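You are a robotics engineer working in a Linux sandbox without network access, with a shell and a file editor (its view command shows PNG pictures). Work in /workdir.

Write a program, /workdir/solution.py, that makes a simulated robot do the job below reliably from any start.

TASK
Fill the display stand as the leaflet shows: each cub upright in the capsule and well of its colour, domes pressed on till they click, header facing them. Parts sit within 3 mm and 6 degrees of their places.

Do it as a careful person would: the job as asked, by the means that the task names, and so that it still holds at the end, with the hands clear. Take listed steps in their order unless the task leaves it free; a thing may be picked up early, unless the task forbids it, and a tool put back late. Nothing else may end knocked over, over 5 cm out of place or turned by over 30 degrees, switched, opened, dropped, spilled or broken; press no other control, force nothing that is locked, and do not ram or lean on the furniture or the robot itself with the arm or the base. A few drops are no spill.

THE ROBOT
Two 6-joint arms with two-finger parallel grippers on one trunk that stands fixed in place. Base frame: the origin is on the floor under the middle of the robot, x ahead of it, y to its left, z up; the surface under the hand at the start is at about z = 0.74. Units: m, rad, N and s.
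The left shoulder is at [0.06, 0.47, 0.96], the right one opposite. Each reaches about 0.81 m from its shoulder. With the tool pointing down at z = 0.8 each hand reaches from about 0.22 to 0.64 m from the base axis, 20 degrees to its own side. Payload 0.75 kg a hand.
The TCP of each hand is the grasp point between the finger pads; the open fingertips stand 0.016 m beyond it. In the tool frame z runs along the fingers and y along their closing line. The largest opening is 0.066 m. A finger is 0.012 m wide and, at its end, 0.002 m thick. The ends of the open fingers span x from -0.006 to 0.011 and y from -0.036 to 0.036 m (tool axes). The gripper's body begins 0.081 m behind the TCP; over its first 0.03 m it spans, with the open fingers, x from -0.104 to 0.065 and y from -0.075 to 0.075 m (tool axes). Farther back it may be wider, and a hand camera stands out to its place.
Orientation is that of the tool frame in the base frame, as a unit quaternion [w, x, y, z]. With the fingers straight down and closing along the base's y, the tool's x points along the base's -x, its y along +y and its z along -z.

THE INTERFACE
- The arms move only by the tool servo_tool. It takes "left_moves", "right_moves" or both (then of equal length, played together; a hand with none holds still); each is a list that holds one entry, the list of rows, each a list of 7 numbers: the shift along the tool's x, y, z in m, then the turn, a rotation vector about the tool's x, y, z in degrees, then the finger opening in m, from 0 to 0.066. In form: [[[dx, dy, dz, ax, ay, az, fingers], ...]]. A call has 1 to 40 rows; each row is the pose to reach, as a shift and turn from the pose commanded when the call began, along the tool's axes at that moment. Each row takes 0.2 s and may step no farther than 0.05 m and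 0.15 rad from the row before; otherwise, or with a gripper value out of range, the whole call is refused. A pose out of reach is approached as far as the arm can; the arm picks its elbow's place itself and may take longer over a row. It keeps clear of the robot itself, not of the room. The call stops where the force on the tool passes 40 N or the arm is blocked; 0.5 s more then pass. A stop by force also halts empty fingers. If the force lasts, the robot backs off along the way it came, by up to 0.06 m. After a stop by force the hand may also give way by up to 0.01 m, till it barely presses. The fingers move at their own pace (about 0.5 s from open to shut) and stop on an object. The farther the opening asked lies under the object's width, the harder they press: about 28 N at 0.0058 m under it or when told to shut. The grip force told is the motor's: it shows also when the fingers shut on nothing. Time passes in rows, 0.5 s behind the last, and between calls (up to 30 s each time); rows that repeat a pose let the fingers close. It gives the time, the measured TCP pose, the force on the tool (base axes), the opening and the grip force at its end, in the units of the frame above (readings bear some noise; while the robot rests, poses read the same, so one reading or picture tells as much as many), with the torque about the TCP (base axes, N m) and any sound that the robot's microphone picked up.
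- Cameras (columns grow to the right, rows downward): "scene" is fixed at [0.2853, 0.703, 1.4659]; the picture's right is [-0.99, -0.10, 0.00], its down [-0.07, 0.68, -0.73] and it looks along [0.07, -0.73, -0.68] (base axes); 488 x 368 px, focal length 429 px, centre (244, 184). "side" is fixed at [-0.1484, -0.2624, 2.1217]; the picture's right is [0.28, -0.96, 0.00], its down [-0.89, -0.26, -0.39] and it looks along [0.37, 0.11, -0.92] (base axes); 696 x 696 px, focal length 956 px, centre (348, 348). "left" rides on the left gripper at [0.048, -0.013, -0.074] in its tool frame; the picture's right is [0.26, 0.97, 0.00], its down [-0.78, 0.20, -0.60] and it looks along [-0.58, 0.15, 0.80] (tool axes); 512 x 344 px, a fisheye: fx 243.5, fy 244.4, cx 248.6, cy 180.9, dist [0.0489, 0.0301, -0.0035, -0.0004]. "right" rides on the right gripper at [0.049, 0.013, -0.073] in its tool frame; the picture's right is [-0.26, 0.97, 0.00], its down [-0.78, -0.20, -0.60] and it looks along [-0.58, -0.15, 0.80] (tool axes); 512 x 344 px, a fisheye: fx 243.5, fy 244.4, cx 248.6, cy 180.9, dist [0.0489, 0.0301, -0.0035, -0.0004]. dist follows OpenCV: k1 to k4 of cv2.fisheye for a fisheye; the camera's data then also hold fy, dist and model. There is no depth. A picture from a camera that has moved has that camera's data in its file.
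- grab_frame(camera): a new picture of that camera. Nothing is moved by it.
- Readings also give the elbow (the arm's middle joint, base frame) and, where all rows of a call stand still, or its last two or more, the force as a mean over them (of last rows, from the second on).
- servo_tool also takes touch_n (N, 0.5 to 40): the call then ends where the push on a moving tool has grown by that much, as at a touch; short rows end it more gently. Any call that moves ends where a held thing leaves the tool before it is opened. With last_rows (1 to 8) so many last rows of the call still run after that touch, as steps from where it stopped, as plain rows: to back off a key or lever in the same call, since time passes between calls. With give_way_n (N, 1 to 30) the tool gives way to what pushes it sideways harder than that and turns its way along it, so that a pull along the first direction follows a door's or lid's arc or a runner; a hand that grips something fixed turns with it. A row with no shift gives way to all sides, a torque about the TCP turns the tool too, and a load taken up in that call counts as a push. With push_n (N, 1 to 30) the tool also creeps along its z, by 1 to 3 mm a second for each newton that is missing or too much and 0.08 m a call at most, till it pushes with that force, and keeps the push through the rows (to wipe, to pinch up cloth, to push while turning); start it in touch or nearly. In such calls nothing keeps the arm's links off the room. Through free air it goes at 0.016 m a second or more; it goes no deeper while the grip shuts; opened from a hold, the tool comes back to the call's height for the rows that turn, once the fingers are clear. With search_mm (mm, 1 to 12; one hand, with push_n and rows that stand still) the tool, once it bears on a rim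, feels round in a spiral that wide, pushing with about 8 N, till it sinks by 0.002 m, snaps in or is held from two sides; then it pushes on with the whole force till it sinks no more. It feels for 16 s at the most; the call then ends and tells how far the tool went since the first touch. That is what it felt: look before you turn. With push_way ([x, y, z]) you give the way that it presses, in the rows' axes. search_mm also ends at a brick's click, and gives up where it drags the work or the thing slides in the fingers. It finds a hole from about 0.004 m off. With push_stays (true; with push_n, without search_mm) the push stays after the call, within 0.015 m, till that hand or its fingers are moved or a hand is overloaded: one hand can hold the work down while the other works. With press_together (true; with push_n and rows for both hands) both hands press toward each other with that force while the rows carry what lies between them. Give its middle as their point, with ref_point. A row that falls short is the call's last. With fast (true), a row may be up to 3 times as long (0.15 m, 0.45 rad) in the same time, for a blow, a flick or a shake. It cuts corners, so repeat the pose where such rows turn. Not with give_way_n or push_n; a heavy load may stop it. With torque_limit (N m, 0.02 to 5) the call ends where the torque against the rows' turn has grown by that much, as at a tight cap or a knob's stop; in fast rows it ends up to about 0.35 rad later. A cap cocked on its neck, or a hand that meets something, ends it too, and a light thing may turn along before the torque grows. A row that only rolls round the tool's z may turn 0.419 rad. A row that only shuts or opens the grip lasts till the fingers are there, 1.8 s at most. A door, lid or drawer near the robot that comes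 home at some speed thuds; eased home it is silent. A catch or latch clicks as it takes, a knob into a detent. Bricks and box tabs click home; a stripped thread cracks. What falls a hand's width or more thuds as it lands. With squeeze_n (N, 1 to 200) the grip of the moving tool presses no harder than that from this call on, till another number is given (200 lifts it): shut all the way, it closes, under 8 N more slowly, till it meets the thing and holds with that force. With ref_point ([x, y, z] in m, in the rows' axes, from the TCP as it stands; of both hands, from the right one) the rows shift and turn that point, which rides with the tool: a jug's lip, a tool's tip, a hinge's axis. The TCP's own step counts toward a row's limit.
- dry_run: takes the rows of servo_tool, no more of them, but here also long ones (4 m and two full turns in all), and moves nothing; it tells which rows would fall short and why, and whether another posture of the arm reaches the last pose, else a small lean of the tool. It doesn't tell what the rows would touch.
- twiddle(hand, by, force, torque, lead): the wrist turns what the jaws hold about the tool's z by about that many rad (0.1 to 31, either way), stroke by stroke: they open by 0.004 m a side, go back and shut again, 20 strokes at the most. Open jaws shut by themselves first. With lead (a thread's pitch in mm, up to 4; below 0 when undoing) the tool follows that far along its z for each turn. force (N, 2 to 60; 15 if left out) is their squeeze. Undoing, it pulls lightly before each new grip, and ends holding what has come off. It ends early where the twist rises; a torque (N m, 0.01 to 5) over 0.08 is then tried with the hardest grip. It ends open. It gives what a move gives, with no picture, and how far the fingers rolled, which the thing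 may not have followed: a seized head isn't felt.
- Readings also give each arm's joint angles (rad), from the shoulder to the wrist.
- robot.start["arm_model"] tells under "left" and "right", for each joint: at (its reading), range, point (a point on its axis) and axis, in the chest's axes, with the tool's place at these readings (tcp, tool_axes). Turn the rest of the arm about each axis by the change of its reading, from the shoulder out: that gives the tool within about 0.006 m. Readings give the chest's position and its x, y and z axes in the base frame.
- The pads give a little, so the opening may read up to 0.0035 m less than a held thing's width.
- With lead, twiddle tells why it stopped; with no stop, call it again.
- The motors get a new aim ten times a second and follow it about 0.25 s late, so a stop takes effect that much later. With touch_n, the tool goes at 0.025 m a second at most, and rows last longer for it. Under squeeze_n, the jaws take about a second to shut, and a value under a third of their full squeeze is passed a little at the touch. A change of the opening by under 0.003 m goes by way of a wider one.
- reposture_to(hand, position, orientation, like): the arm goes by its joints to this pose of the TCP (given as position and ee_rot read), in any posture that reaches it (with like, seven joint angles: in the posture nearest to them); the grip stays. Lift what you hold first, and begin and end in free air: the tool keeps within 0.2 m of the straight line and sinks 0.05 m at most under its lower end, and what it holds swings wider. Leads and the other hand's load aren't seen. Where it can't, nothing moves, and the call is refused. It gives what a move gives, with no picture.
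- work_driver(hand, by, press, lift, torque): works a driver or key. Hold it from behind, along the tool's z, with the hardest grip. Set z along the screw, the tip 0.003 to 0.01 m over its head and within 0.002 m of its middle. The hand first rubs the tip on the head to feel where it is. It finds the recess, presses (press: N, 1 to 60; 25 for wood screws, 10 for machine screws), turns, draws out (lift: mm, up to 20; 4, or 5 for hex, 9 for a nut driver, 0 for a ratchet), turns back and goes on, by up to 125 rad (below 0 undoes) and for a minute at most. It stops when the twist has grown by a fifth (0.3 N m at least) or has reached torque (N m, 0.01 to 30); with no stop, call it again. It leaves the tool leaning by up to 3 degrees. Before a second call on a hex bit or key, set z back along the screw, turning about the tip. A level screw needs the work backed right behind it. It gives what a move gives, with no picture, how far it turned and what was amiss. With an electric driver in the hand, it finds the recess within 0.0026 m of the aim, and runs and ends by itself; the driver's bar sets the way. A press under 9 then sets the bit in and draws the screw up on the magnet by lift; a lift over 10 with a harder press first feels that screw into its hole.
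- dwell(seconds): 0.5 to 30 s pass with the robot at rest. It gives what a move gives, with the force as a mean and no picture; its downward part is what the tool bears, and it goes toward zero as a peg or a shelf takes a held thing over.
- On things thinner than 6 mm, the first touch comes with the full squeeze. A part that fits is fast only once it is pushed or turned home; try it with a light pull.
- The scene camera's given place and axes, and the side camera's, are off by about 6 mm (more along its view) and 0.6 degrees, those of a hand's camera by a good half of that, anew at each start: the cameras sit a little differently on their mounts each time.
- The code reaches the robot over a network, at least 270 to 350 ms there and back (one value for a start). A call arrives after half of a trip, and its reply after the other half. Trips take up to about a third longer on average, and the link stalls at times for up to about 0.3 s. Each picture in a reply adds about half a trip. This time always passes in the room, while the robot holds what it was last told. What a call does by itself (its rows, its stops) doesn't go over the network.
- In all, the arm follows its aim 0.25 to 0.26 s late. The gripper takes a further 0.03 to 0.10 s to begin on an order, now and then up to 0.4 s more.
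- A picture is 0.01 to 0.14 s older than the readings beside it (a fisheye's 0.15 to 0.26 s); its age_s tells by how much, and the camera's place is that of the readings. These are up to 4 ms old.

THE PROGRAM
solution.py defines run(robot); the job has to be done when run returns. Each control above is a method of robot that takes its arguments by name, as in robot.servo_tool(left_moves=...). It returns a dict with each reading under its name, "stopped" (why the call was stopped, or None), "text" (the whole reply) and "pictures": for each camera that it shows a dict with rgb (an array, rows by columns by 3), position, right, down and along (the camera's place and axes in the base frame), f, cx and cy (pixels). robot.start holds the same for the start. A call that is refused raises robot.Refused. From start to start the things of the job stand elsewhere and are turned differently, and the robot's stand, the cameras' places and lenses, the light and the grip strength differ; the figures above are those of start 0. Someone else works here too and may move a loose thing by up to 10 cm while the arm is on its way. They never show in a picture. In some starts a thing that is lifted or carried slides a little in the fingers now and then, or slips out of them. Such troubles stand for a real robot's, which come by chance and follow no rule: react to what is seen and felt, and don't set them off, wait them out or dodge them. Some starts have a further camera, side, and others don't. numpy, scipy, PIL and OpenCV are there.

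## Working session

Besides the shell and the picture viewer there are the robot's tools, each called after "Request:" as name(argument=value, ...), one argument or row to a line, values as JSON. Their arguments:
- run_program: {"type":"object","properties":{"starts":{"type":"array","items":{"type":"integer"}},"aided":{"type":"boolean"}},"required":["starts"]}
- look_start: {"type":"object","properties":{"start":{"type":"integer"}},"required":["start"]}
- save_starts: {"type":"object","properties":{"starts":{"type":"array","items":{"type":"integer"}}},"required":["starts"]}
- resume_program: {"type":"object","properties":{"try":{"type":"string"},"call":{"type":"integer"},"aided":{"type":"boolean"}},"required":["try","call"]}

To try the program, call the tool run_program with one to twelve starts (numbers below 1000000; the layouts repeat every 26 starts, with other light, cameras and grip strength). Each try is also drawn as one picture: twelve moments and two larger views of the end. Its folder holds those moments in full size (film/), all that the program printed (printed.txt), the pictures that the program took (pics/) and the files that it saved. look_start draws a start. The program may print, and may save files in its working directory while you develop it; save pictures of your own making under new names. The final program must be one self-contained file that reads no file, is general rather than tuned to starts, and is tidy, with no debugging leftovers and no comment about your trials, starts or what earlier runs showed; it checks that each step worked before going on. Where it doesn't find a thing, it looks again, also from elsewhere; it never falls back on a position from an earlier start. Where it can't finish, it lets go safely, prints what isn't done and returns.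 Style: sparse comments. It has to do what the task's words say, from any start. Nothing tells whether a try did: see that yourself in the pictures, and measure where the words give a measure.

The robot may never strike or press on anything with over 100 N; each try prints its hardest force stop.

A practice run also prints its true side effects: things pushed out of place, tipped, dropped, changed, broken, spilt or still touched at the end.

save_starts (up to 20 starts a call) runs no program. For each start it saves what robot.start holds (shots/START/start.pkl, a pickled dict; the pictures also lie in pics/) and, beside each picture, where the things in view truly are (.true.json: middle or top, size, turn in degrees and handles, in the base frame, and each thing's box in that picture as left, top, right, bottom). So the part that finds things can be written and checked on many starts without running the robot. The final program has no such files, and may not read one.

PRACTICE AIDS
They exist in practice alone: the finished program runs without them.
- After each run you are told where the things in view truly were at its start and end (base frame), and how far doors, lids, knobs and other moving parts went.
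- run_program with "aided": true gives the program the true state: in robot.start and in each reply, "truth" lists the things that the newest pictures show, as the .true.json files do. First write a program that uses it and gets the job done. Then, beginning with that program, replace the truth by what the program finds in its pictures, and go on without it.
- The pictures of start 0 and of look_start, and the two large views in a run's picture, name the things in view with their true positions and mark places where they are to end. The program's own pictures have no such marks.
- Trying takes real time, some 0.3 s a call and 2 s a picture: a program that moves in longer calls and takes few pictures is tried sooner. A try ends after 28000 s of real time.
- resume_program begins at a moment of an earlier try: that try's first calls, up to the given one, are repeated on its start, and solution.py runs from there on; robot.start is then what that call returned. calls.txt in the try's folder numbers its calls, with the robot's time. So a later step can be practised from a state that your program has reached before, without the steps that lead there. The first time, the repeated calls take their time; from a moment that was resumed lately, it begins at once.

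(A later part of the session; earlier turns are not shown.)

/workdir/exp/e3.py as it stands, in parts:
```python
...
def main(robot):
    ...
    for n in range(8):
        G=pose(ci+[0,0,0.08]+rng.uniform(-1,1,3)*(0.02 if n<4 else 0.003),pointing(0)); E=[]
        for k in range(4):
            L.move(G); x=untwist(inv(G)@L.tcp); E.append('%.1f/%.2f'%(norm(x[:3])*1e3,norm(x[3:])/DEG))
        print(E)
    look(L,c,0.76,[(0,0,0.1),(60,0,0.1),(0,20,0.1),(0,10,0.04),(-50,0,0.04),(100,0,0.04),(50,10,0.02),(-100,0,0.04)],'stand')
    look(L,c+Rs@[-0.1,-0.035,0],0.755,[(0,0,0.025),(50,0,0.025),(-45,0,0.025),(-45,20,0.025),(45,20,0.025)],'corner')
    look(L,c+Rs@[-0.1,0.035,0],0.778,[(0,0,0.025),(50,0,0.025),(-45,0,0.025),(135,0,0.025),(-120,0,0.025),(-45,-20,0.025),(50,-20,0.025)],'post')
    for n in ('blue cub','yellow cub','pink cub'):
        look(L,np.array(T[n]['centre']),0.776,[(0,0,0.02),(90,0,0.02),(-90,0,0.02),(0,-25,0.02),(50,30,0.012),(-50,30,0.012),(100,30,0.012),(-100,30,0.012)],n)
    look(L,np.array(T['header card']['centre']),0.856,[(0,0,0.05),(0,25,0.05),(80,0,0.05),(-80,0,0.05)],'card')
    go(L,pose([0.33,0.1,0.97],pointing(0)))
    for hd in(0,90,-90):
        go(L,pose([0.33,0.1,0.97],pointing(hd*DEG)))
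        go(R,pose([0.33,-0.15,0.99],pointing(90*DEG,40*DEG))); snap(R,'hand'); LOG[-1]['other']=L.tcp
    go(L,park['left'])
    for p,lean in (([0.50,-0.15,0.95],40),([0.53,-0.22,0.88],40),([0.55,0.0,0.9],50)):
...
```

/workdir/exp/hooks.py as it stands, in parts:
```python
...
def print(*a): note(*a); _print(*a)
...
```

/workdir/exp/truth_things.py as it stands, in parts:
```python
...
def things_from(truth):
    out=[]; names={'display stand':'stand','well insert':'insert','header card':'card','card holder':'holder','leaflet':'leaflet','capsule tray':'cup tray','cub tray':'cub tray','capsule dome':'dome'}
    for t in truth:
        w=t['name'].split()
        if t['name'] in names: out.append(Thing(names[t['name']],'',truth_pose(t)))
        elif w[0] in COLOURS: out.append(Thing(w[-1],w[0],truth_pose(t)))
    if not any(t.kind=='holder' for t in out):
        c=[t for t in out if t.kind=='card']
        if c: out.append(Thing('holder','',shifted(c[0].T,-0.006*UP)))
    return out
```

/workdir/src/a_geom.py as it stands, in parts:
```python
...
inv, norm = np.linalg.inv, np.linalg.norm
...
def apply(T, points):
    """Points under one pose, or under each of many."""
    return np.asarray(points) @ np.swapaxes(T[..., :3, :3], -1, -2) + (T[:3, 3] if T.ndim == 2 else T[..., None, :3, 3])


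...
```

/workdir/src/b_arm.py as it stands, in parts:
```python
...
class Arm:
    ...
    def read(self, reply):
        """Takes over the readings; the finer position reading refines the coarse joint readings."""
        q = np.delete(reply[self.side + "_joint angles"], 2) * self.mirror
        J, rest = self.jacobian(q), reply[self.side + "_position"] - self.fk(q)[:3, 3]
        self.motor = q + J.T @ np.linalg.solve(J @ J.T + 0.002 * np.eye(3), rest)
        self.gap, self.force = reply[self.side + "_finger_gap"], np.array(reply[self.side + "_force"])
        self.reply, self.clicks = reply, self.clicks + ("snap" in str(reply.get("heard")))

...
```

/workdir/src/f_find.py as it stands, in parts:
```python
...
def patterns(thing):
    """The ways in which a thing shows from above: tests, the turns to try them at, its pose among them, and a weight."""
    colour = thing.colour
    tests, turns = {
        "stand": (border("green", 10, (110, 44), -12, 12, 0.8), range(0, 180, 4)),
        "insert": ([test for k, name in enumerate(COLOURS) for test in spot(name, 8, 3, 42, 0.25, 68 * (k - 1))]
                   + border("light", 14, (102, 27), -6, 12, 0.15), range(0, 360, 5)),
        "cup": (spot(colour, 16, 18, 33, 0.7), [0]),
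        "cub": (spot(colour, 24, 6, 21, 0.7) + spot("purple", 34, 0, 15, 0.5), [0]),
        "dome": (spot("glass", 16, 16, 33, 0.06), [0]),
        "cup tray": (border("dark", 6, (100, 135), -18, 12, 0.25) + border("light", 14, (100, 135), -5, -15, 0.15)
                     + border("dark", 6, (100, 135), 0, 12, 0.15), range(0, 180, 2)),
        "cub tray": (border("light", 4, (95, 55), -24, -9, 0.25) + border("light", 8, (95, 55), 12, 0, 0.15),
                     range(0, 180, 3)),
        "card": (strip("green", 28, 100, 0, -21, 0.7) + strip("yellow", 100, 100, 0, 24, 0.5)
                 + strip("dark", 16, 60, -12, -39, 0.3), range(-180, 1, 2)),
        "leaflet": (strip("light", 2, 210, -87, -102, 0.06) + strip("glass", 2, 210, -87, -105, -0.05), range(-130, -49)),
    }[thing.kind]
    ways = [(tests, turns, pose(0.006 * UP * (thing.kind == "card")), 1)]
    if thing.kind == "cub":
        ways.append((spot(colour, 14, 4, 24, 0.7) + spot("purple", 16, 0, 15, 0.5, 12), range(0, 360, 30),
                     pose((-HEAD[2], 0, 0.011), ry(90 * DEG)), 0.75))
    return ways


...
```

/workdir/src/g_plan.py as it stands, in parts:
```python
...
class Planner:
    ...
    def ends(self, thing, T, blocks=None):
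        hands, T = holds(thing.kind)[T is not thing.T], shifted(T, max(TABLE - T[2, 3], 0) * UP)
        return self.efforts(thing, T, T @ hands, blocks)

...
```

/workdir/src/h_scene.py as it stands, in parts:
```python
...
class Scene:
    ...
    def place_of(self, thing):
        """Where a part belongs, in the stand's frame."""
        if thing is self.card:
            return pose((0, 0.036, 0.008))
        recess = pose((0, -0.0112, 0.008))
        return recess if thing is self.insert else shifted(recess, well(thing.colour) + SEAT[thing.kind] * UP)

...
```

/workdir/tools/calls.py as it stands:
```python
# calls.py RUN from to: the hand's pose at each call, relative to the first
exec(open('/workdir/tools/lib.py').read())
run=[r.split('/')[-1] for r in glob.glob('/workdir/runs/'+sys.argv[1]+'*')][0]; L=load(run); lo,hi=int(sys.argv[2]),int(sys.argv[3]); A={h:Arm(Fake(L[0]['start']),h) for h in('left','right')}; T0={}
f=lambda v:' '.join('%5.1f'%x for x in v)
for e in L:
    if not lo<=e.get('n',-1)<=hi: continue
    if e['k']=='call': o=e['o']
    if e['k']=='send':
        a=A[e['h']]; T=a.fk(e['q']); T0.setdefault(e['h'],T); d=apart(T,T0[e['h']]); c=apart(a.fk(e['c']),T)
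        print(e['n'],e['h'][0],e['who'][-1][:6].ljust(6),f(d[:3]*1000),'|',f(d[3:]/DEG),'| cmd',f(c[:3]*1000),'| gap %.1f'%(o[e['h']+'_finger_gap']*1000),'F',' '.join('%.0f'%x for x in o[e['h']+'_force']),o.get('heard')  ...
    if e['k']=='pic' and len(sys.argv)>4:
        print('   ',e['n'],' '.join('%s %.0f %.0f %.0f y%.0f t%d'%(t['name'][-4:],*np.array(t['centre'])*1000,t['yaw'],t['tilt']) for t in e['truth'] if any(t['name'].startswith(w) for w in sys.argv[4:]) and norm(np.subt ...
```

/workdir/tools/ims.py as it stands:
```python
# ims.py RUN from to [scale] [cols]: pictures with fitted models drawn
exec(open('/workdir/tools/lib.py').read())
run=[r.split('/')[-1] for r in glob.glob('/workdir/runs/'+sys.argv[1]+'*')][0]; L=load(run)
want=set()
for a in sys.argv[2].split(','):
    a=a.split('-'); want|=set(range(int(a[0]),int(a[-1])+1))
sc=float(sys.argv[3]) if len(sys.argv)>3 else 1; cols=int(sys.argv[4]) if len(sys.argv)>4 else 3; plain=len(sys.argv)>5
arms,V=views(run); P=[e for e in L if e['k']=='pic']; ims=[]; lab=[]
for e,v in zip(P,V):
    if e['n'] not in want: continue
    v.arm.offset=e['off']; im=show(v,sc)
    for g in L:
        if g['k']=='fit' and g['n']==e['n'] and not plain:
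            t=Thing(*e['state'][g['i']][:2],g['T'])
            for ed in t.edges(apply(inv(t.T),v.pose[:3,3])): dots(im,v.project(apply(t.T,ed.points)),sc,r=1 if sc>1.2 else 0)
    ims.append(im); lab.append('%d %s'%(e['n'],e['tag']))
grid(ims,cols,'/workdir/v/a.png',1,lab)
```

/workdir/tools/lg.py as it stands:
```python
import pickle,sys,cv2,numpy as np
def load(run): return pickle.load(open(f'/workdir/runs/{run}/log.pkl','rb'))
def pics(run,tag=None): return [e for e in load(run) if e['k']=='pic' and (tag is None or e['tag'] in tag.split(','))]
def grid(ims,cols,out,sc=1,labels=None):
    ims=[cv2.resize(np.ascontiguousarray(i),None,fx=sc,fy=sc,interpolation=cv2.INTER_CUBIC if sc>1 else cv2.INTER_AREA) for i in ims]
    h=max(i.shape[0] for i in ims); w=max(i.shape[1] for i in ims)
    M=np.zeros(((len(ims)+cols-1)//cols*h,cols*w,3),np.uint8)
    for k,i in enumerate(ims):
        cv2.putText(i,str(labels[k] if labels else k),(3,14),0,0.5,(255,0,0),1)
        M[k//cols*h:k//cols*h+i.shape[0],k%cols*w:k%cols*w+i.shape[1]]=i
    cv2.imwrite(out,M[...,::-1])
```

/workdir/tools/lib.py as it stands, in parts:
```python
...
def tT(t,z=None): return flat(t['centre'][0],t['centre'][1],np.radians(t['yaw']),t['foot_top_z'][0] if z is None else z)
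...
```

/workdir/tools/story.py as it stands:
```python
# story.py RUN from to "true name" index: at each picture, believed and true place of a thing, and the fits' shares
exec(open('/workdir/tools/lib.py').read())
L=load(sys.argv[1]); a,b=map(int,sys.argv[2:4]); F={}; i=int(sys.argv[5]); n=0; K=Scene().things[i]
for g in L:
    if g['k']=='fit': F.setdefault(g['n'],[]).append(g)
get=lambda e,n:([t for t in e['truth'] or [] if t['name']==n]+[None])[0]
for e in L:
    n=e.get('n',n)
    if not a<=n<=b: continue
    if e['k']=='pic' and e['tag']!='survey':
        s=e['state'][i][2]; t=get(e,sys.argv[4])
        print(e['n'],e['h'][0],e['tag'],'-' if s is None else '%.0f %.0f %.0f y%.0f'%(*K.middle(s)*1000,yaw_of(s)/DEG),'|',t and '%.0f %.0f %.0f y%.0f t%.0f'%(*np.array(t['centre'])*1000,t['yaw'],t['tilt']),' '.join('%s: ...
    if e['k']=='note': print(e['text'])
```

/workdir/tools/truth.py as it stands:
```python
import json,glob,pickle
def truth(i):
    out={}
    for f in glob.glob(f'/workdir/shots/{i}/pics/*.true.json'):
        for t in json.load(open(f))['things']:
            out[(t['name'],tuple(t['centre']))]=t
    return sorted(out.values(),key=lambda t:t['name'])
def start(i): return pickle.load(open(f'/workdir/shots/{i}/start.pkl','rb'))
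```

View /workdir/v/a.png

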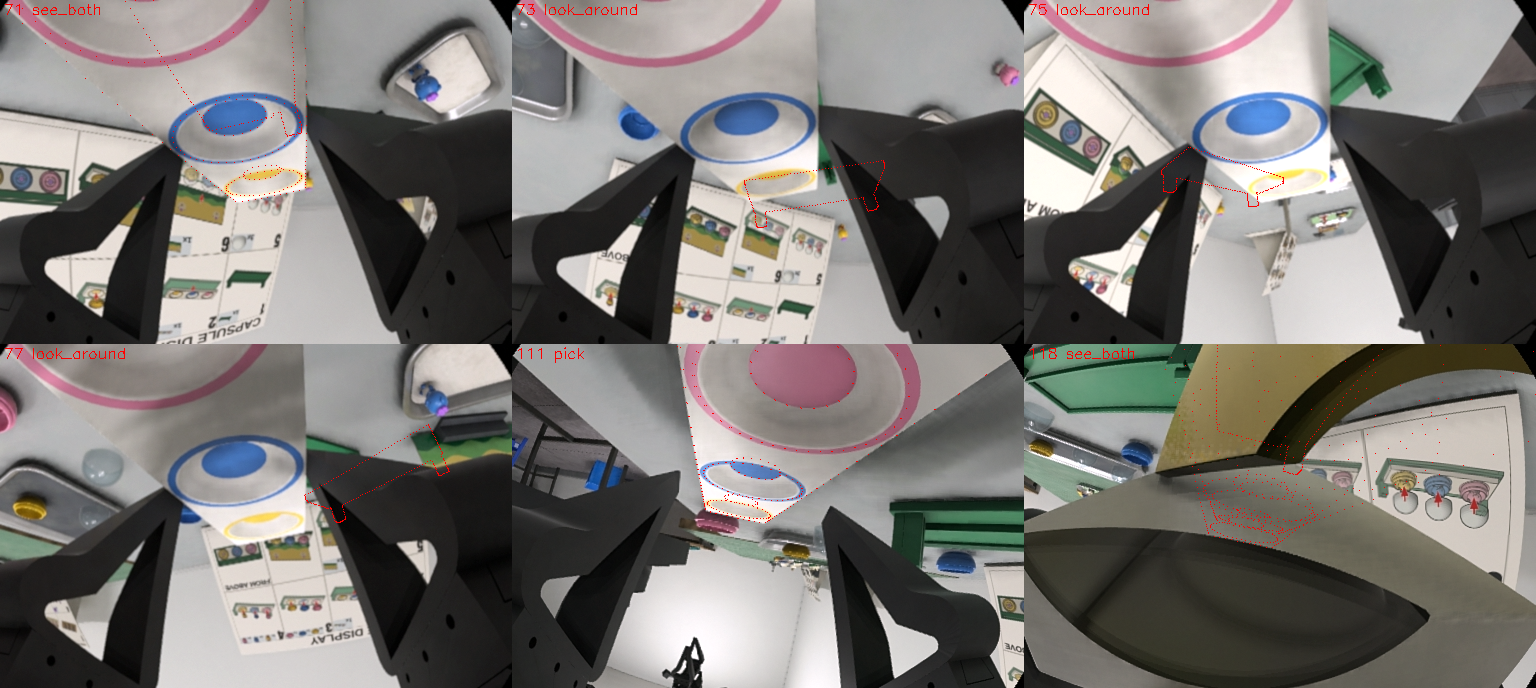

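```bash
cd /workdir; python3 - <<'E'
exec(open('tools/lib.py').read())
L=load('027_start22'); last={}
for e in L:
    if e['k']=='pic':
        for t in e['truth']:
            if t['name'] in('cub tray','leaflet','card holder','blue cub','yellow cub') and t['centre'][2]<.9:
                p=last.get(t['name'])
                if p is None or norm(np.subtract(p,t['centre']))>.004 and (t['centre'][2]<.765 or 'cub' not in t['name']): print(e['n'],e['tag'],t['name'],t['centre'],t['yaw'],t['tilt']); last[t['name']]=t['centre']
E
python3 tools/story.py 027_start22 628 690 "yellow cub" 7; python3 tools/calls.py 027_start22 640 652
```

```text
4 survey blue cub [0.514, 0.177, 0.762] 3.0 0
4 survey yellow cub [0.764, 0.267, 0.758] -110.0 0
8 survey card holder [0.613, 0.273, 0.752] -100.0 0
8 survey cub tray [0.494, 0.24, 0.748] -85.0 0
71 see_both leaflet [0.816, 0.008, 0.873] -95.0 0
124 look_around card holder [0.601, 0.279, 0.752] -113.0 0
129 see_both blue cub [0.493, 0.175, 0.762] -4.0 0
129 see_both cub tray [0.479, 0.241, 0.748] -93.0 0
129 see_both card holder [0.589, 0.28, 0.752] -124.0 0
229 see_both blue cub [0.487, 0.178, 0.762] -6.0 0
229 see_both cub tray [0.476, 0.244, 0.748] -95.0 0
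555 approach blue cub [0.431, 0.208, 0.762] 6.0 0
555 approach cub tray [0.405, 0.271, 0.748] -83.0 0
555 approach card holder [0.549, 0.335, 0.752] 175.0 0
652 approach yellow cub [0.411, 0.234, 0.753] 113.0 93
660 approach card holder [0.558, 0.33, 0.752] 177.0 0
663 approach card holder [0.586, 0.275, 0.752] -146.0 0
630 l approach 767 267 758 y0 | 764 267 758 y-110 t0 cub:0.54 cub:0.33 cub:0.55
632 l approach 762 268 765 y72 | 764 267 758 y-110 t0 cub:0.61 cub:0.54 cub:0.63
634 l approach 765 267 764 y-111 | 764 267 758 y-110 t0 cub:0.60 cub:0.62 cub:0.62
636 l pick 764 268 764 y-109 | 764 267 758 y-110 t0 cub:0.47 cub:0.51
642 l pick 764 267 814 y-107 | 765 265 809 y-110 t1 cub:0.51 cub:0.52
644 l set_down 372 280 808 y140 | 374 282 805 y138 t5 cub:0.49 cub:0.49
652 l approach 377 267 806 y138 | 411 234 753 y113 t93 cub:0.22 cub:0.15
654 l look_around 377 267 806 y138 | 411 234 753 y113 t93 
656 l look_around 377 267 806 y138 | 411 234 753 y113 t93 
658 l look_around 377 267 806 y138 | 411 234 753 y113 t93 
660 l approach 412 235 751 y30 | 411 234 753 y113 t93 cub:0.42 cub:0.66
663 l approach 411 235 756 y112 | 411 234 753 y113 t93 cub:0.84
665 l pick 414 236 759 y113 | 411 234 753 y113 t93 cub:0.75
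671 l pick 414 236 805 y115 | 411 234 802 y111 t92 cub:0.35 cub:0.56
673 l see_both 619 49 818 y45 | 616 48 815 y40 t9 cub:0.66 cub:0.66 sta:0.93 cup:0.91
675 l see_both 617 49 816 y42 | 616 47 815 y39 t9 cub:0.67 cub:0.67 sta:0.93 cup:0.92
678 l see_both 618 44 796 y42 | 617 43 795 y40 t7 cub:0.71 sta:0.89 cup:0.91
681 l see_both 615 44 786 y42 | 614 43 784 y43 t4 cub:0.63 cub:0.63 sta:0.69 cup:0.73
685 l see_both 614 43 787 y41 | 613 43 784 y43 t3 cub:0.65 cub:0.65 sta:0.79 cup:0.85
688 l see_both 615 43 781 y42 | 615 43 778 y43 t2 cub:0.64 cub:0.66 sta:0.78 cup:0.89
640 l steer    0.0   0.0   0.0 |   0.0   0.0   0.0 | cmd   4.4  -3.1  16.4 | gap 22.9 F -6 1 -2  
641 l steer   -0.7  -0.5  38.5 |  -0.5  -1.7  -0.2 | cmd   3.1  -1.7  19.3 | gap 22.9 F 24 -7 -6  
643 l follow -375.4  24.3  33.3 |  -6.6  -1.4 -112.8 | cmd  -2.2  -0.3  -4.6 | gap 23.0 F 1 -0 3  
645 l steer  -374.4  14.3  32.4 |  -6.7  -4.4 -113.8 | cmd   0.0   0.0   0.0 | gap 23.0 F -3 -0 2  stopped in row 6 (left hand): the force 
646 l steer  -372.2  12.2  30.8 |  -5.2  -8.5 -115.0 | cmd   0.0   0.0   0.0 | gap 23.0 F -3 0 3  stopped in row 6 (left hand): the force 
647 l unload -372.1  12.2  30.8 |  -5.1  -8.5 -115.0 | cmd  -0.1  -0.0  -0.0 | gap 23.0 F -3 1 2  
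648 l grip   -372.0  12.2  30.8 |  -5.1  -8.5 -115.1 | cmd  -0.2   0.0  -0.0 | gap 31.3 F -1 1 2  
649 l steer  -372.4  12.2  41.6 |  -5.3  -8.0 -114.8 | cmd  -0.5  -0.6   6.9 | gap 31.3 F 8 -1 -7  
650 l steer  -373.4  12.7  74.6 |  -4.6  -8.6 -114.9 | cmd   0.2  -0.6   7.6 | gap 31.3 F 6 -1 -6  
651 l follow -382.6  -8.8  81.2 |  99.2  18.0 -80.7 | cmd  -3.8  -1.2  -2.5 | gap 40.3 F 2 -1 4  
```

```bash
cd /workdir; cat > tools/flow.py <<'E'
# flow.py RUN from to: who made the calls, run-length coded
exec(open('/workdir/tools/lib.py').read())
L=load(sys.argv[1]); a,b=map(int,sys.argv[2:4]); out=[]; n=0
for e in L:
    n=e.get('n',n)
    if not a<=n<=b: continue
    w=None
    if e['k']=='send': w=e['h'][0]+':'+[x for x in e['who'] if x not in('steer','settle','descend','unload','follow','grip','nudge','<lambda>')+()][-1] if any(x not in('steer','settle','descend','unload','follow','grip','nudge') for x in e['who']) else None
    if e['k']=='note': w='"'+e['text'][:50]+'"'
    if w and (not out or out[-1][1]!=w): out.append((n,w))
print(' '.join('%d %s'%o for o in out))
E
python3 tools/flow.py 027_start22 860 1100;  python3 tools/flow.py 027_start20 400 520; python3 tools/flow.py 027_start23 436 500
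```

```text
861 l:travel 889 r:travel 908 l:travel 928 r:travel 948 l:travel 951 l:pick 954 l:take 955 l:rise 959 l:travel 960 r:travel 963 r:hand_over 966 r:take 967 l:hand_over 969 l:travel 970 r:travel 972 l:travel 975 r:put_in 989 r:line_up 1004 r:lower 1014 r:put_in 1015 r:line_up 1040 r:lower 1045 r:put_in 1046 r:line_up 1054 r:lower 1059 r:put_in 1064 r:line_up 1092 r:release 1093 r:rise 1096 "placed card [0.9 0.1 0.8 0.2] 0" 1097 l:travel 1098 r:travel 1098 "done"
400 r:travel 401 l:travel 404 l:pick 407 l:take 408 l:rise 411 l:travel 412 r:travel 415 r:hand_over 418 r:take 419 l:hand_over 421 l:travel 422 r:travel 424 l:travel 427 r:put_in 430 r:line_up 451 r:lower 456 r:put_in 457 r:line_up 471 r:lower 476 r:put_in 477 r:line_up 485 r:lower 490 r:put_in 491 r:line_up 506 r:lower 511 r:release 512 r:rise 515 "placed card [1.1 1.9 0.3 0. ] 0" 516 l:travel 517 r:travel 517 "done"
436 l:travel 439 l:pick 444 l:take 445 l:rise 449 l:travel 451 r:travel 453 "the card could not be made out in the hand" 454 l:rise 456 l:travel 458 r:travel 461 l:put_in 483 l:lower 488 l:release 489 l:rise 492 "placed card [0.1 0.9 0.8 0.1] 0" 493 r:travel 494 l:travel 494 "done"
```

```bash
cd /workdir; cat > tools/cards.py <<'E'
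# cards.py RUN from to: the card against its place, true and believed: along, across at both ends, height at both ends (mm), lean
exec(open('/workdir/tools/lib.py').read())
L=load(sys.argv[1]); a,b=map(int,sys.argv[2:4]); S=Scene(); P=[e for e in L if e['k']=='pic' and a<=e['n']<=b and e['tag']=='see_both']
get=lambda e,n:([t for t in e['truth'] or [] if t['name']==n]+[None])[0]
J={}
for g in L:
    if g['k']=='fit' and g['who']=='joint': J.setdefault(g['n'],{})[g['i']]=g
sends=[e for e in L if e['k']=='send']
for e in P:
    if e['held'] is None or e['n'] not in J: continue
    j=J[e['n']]; E=inv(j[0]['T']@S.place_of(S.card))@j[11]['T']; ends=apply(E,[(-.1,0,0),(.1,0,0)])*1000; c=apply(E,(0,0,.055))*1000
    t,st=[get(e,n) or get([p for p in L if p['k']=='pic' and p['n']==e['n']+1][0],n) for n in('header card','display stand')]
    d=apply(inv(tT(st)@S.place_of(S.card)),np.array(t['centre']))*1000; w=[s for s in sends if s['n']<e['n']][-1]['who']
    print(e['n'],[x for x in w if x not in('steer','settle','unload')][-1][:7].ljust(7),'x %4.1f y %4.1f %4.1f z %4.1f %4.1f mid y %4.1f z %4.1f lean %4.1f'%(ends[:,0].mean(),*ends[:,1],*ends[:,2],c[1],c[2]-55,np.degrees(E[1,2])),'| true x %4.1f y %4.1f z %4.1f t%d y%d'%(d[0],d[1],d[2]-55,t['tilt'],t['yaw']-st['yaw']),'' if j[0]['share'] else 'FAIL')
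E
python3 tools/cards.py 027_start20 424 520; python3 tools/cards.py 027_start22 1000 1100 | awk 'NR%1==0' | grep -B1 -A1 descend
```

```text
425 follow  x -1.2 y -1.8 -2.7 z 83.9 84.4 mid y -0.5 z 84.1 lean  1.8 | true x -1.9 y -0.7 z 83.0 t1 y0 
428 put_in  x  0.3 y -0.8  0.4 z 55.0 54.2 mid y -1.7 z 54.6 lean -1.5 | true x -0.9 y -0.8 z 54.0 t1 y0 Traceback (most recent call last):
  File "/workdir/tools/cards.py", line 14, in <module>
    print(e['n'],[x for x in w if x not in('steer','settle','unload')][-1][:7].ljust(7),'x %4.1f y %4.1f %4.1f z %4.1f %4.1f mid y %4.1f z %4.1f lean %4.1f'%(ends[:,0].mean(),*ends[:,1],*ends[:,2],c[1],c[2]-55,np.degrees(E[1,2])),'| true x %4.1f y %4.1f z %4.1f t%d y%d'%(d[0],d[1],d[2]-55,t['tilt'],t['yaw']-st['yaw']),'' if j[0]['share'] else 'FAIL')
                 ~~~~~~~~~~~~~~~~~~~~~~~~~~~~~~~~~~~~~~~~~~~~~~~~~~~~~^^^^
IndexError: list index out of range
Traceback (most recent call last):
  File "/workdir/tools/cards.py", line 14, in <module>
    print(e['n'],[x for x in w if x not in('steer','settle','unload')][-1][:7].ljust(7),'x %4.1f y %4.1f %4.1f z %4.1f %4.1f mid y %4.1f z %4.1f lean %4.1f'%(ends[:,0].mean(),*ends[:,1],*ends[:,2],c[1],c[2]-55,np.degrees(E[1,2])),'| true x %4.1f y %4.1f z %4.1f t%d y%d'%(d[0],d[1],d[2]-55,t['tilt'],t['yaw']-st['yaw']),'' if j[0]['share'] else 'FAIL')
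                 ~~~~~~~~~~~~~~~~~~~~~~~~~~~~~~~~~~~~~~~~~~~~~~~~~~~~~^^^^
IndexError: list index out of range
```

```bash
cd /workdir; sed -i "s/\[x for x in w if x not in('steer','settle','unload')\]\[-1\]/(['?']+[x for x in w if x not in('steer','settle','unload')])[-1]/" tools/cards.py; python3 tools/cards.py 027_start20 424 520; python3 tools/cards.py 027_start22 1000 1100 | grep -B1 -E "lower|descend"; python3 tools/zoom.py 027_start20 450,455,505,510 "header card" 130 2 2
```

```text
425 follow  x -1.2 y -1.8 -2.7 z 83.9 84.4 mid y -0.5 z 84.1 lean  1.8 | true x -1.9 y -0.7 z 83.0 t1 y0 
428 put_in  x  0.3 y -0.8  0.4 z 55.0 54.2 mid y -1.7 z 54.6 lean -1.5 | true x -0.9 y -0.8 z 54.0 t1 y0 
432 ?       x -0.0 y  0.6  1.7 z 43.8 43.1 mid y  1.4 z 43.5 lean  0.2 | true x -0.7 y  2.2 z 43.0 t1 y0 
436 ?       x  1.2 y  0.4  1.0 z 33.5 33.1 mid y  0.6 z 33.3 lean -0.1 | true x  0.2 y  1.1 z 33.0 t0 y0 
440 ?       x  1.3 y -0.2  1.0 z 36.2 35.8 mid y  0.6 z 36.0 lean  0.2 | true x  0.2 y  1.1 z 36.0 t1 y0 
444 ?       x  1.7 y  1.0  0.4 z 35.5 36.0 mid y  1.5 z 35.7 lean  0.8 | true x  1.3 y  2.0 z 36.0 t1 y0 
448 ?       x  0.0 y -0.5 -1.1 z 35.7 36.6 mid y  0.1 z 36.1 lean  1.0 | true x -0.8 y  1.2 z 36.0 t1 y0 
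454 descend x -0.7 y  0.2  1.5 z 27.4 18.9 mid y  0.2 z 23.1 lean -0.7 | true x  1.1 y  0.0 z 24.0 t2 y0 
460 ?       x  1.3 y  2.8  0.2 z 44.4 44.4 mid y  0.3 z 44.4 lean -1.3 | true x  1.2 y  1.0 z 44.0 t1 y-1 
465 ?       x -1.2 y  0.6 -1.6 z 41.8 42.7 mid y  0.2 z 42.2 lean  0.8 | true x -1.8 y  0.3 z 41.0 t1 y-1 
468 line_up x  0.3 y  0.4 -0.9 z 35.0 36.2 mid y -0.1 z 35.6 lean  0.1 | true x -0.8 y  0.2 z 36.0 t1 y0 
474 descend x -1.2 y  1.4 -0.2 z 28.4 21.9 mid y -0.9 z 25.1 lean -1.6 | true x -0.9 y -0.8 z 25.0 t2 y0 
479 ?       x -0.2 y  0.8 -1.1 z 42.6 42.7 mid y -0.2 z 42.7 lean -0.1 | true x -0.8 y  0.2 z 42.0 t0 y0 
482 ?       x -0.1 y  0.3 -1.7 z 35.9 34.8 mid y -1.3 z 35.4 lean -0.6 | true x -0.9 y -0.8 z 35.0 t0 y0 
488 descend x -0.5 y  0.3  0.6 z 27.4 19.5 mid y -0.8 z 23.4 lean -1.3 | true x  1.1 y  0.0 z 24.0 t2 y0 
492 line_up x -0.1 y  3.8 -0.6 z 44.9 46.5 mid y  1.8 z 45.7 lean  0.1 | true x -0.6 y  3.2 z 45.0 t1 y-1 
496 ?       x -0.2 y  1.4  0.5 z 42.1 41.1 mid y  0.0 z 41.6 lean -1.0 | true x -0.8 y  1.2 z 41.0 t0 y0 
499 ?       x  0.4 y  0.0 -0.3 z 35.1 34.3 mid y -1.1 z 34.7 lean -1.0 | true x  0.1 y -0.9 z 35.0 t0 y0 
503 descend x  1.2 y -0.1 -0.5 z 20.2 17.7 mid y -0.9 z 18.9 lean -0.6 | true x  1.1 y  0.0 z 19.0 t1 y0 
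509 descend x  0.1 y -0.1 -0.6 z  1.1 -1.9 mid y -0.6 z -0.4 lean -0.3 | true x  0.1 y -0.9 z  1.0 t1 y0 
1001 ?       x -0.0 y  1.4  0.4 z 37.3 35.8 mid y  0.7 z 36.6 lean -0.2 | true x  0.8 y -0.6 z 37.0 t1 y0 
1006 descend x  0.7 y  0.2 -0.5 z 16.9 20.1 mid y -0.9 z 18.5 lean -0.7 | true x  0.1 y -1.3 z 20.0 t1 y0 
1012 descend x  0.0 y -1.3 -0.5 z -1.4  5.5 mid y -0.8 z  2.0 lean  0.0 | true x -1.3 y -1.4 z  3.0 t2 y0 
--
1034 ?       x -0.4 y -2.1 -0.9 z 31.3 38.5 mid y -1.1 z 34.9 lean  0.4 | true x -2.0 y -2.1 z 35.0 t2 y1 
1037 descend x -0.0 y -1.3 -0.4 z 13.2 24.1 mid y -1.2 z 18.6 lean -0.3 | true x -3.4 y -2.1 z 20.0 t3 y0 
1043 descend x -0.0 y -1.5 -0.8 z -1.1  6.0 mid y -0.3 z  2.4 lean  0.8 | true x -1.4 y -0.6 z  4.0 t2 y0 
--
1051 ?       x -1.0 y  1.8 -3.3 z 31.5 34.0 mid y -0.7 z 32.7 lean  0.1 | true x -0.7 y -1.4 z 34.0 t0 y-1 
1057 descend x  1.3 y -0.1 -1.3 z 21.5 27.3 mid y -0.4 z 24.4 lean  0.3 | true x -0.6 y -0.7 z 25.0 t1 y0 
--
1083 ?       x -1.5 y  0.3  1.8 z 37.9 36.7 mid y  1.7 z 37.3 lean  0.7 | true x  0.1 y  1.5 z 38.0 t1 y1 
1087 descend x -0.4 y  0.5 -0.1 z 16.9 18.2 mid y  0.8 z 17.6 lean  0.6 | true x -1.3 y  0.0 z 20.0 t1 y0 
1090 descend x -1.0 y -1.2 -0.2 z -0.4  0.8 mid y  0.4 z  0.2 lean  1.1 | true x -1.3 y  0.0 z  1.0 t1 y0 
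```

View /workdir/v/a.png

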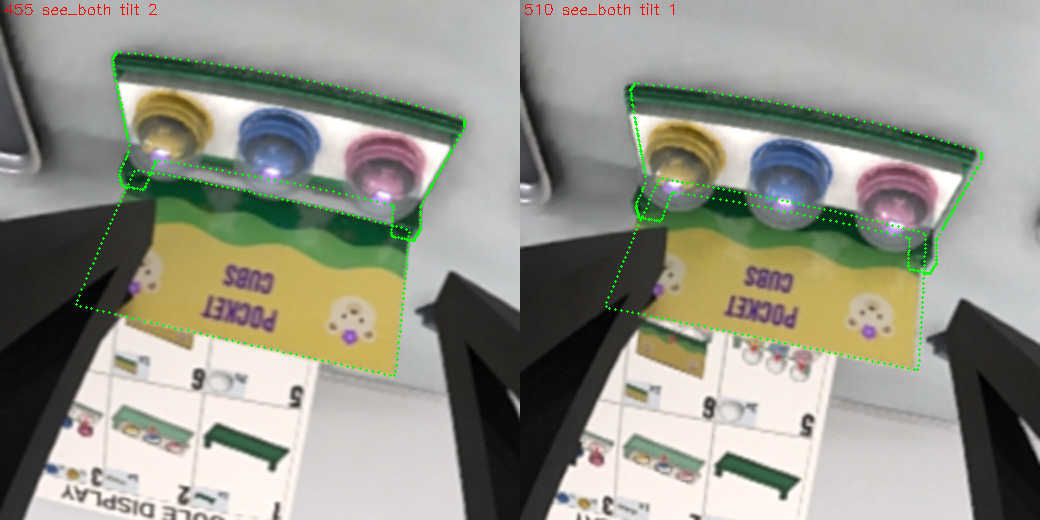

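```bash
cd /workdir; python3 tools/story.py 027_start23 436 462 "header card" 11; python3 tools/ims.py 027_start23 450,453,460 1 3
```

```text
437 l face_card 554 483 801 y-102 | 560 485 801 y-102 t2 car:0.84
440 l pick 560 486 801 y-103 | 560 485 801 y-102 t2 
447 l pick 561 486 849 y-104 | 561 485 849 y-103 t1 
450 l see_both 458 166 876 y92 | 459 167 876 y92 t2 sta:0.60
452 l see_both 458 166 876 y92 | 459 166 878 y92 t1 sta:0.60
453 r see_both 458 166 876 y92 | 459 166 878 y92 t1 sta:0.49 car:0.29 car:0.29
the card could not be made out in the hand
457 l see_both 461 162 893 y92 | 461 162 892 y92 t1 sta:0.56
459 l see_both 461 162 893 y92 | 461 162 891 y92 t1 sta:0.57 J:1.00 J:1.00
460 r see_both 461 162 893 y92 | 461 163 891 y92 t1 sta:0.49 car:0.91 J:1.00 J:1.00
462 l see_both 457 163 865 y92 | 457 162 860 y92 t1 sta:0.56 J:1.00 J:1.00
```

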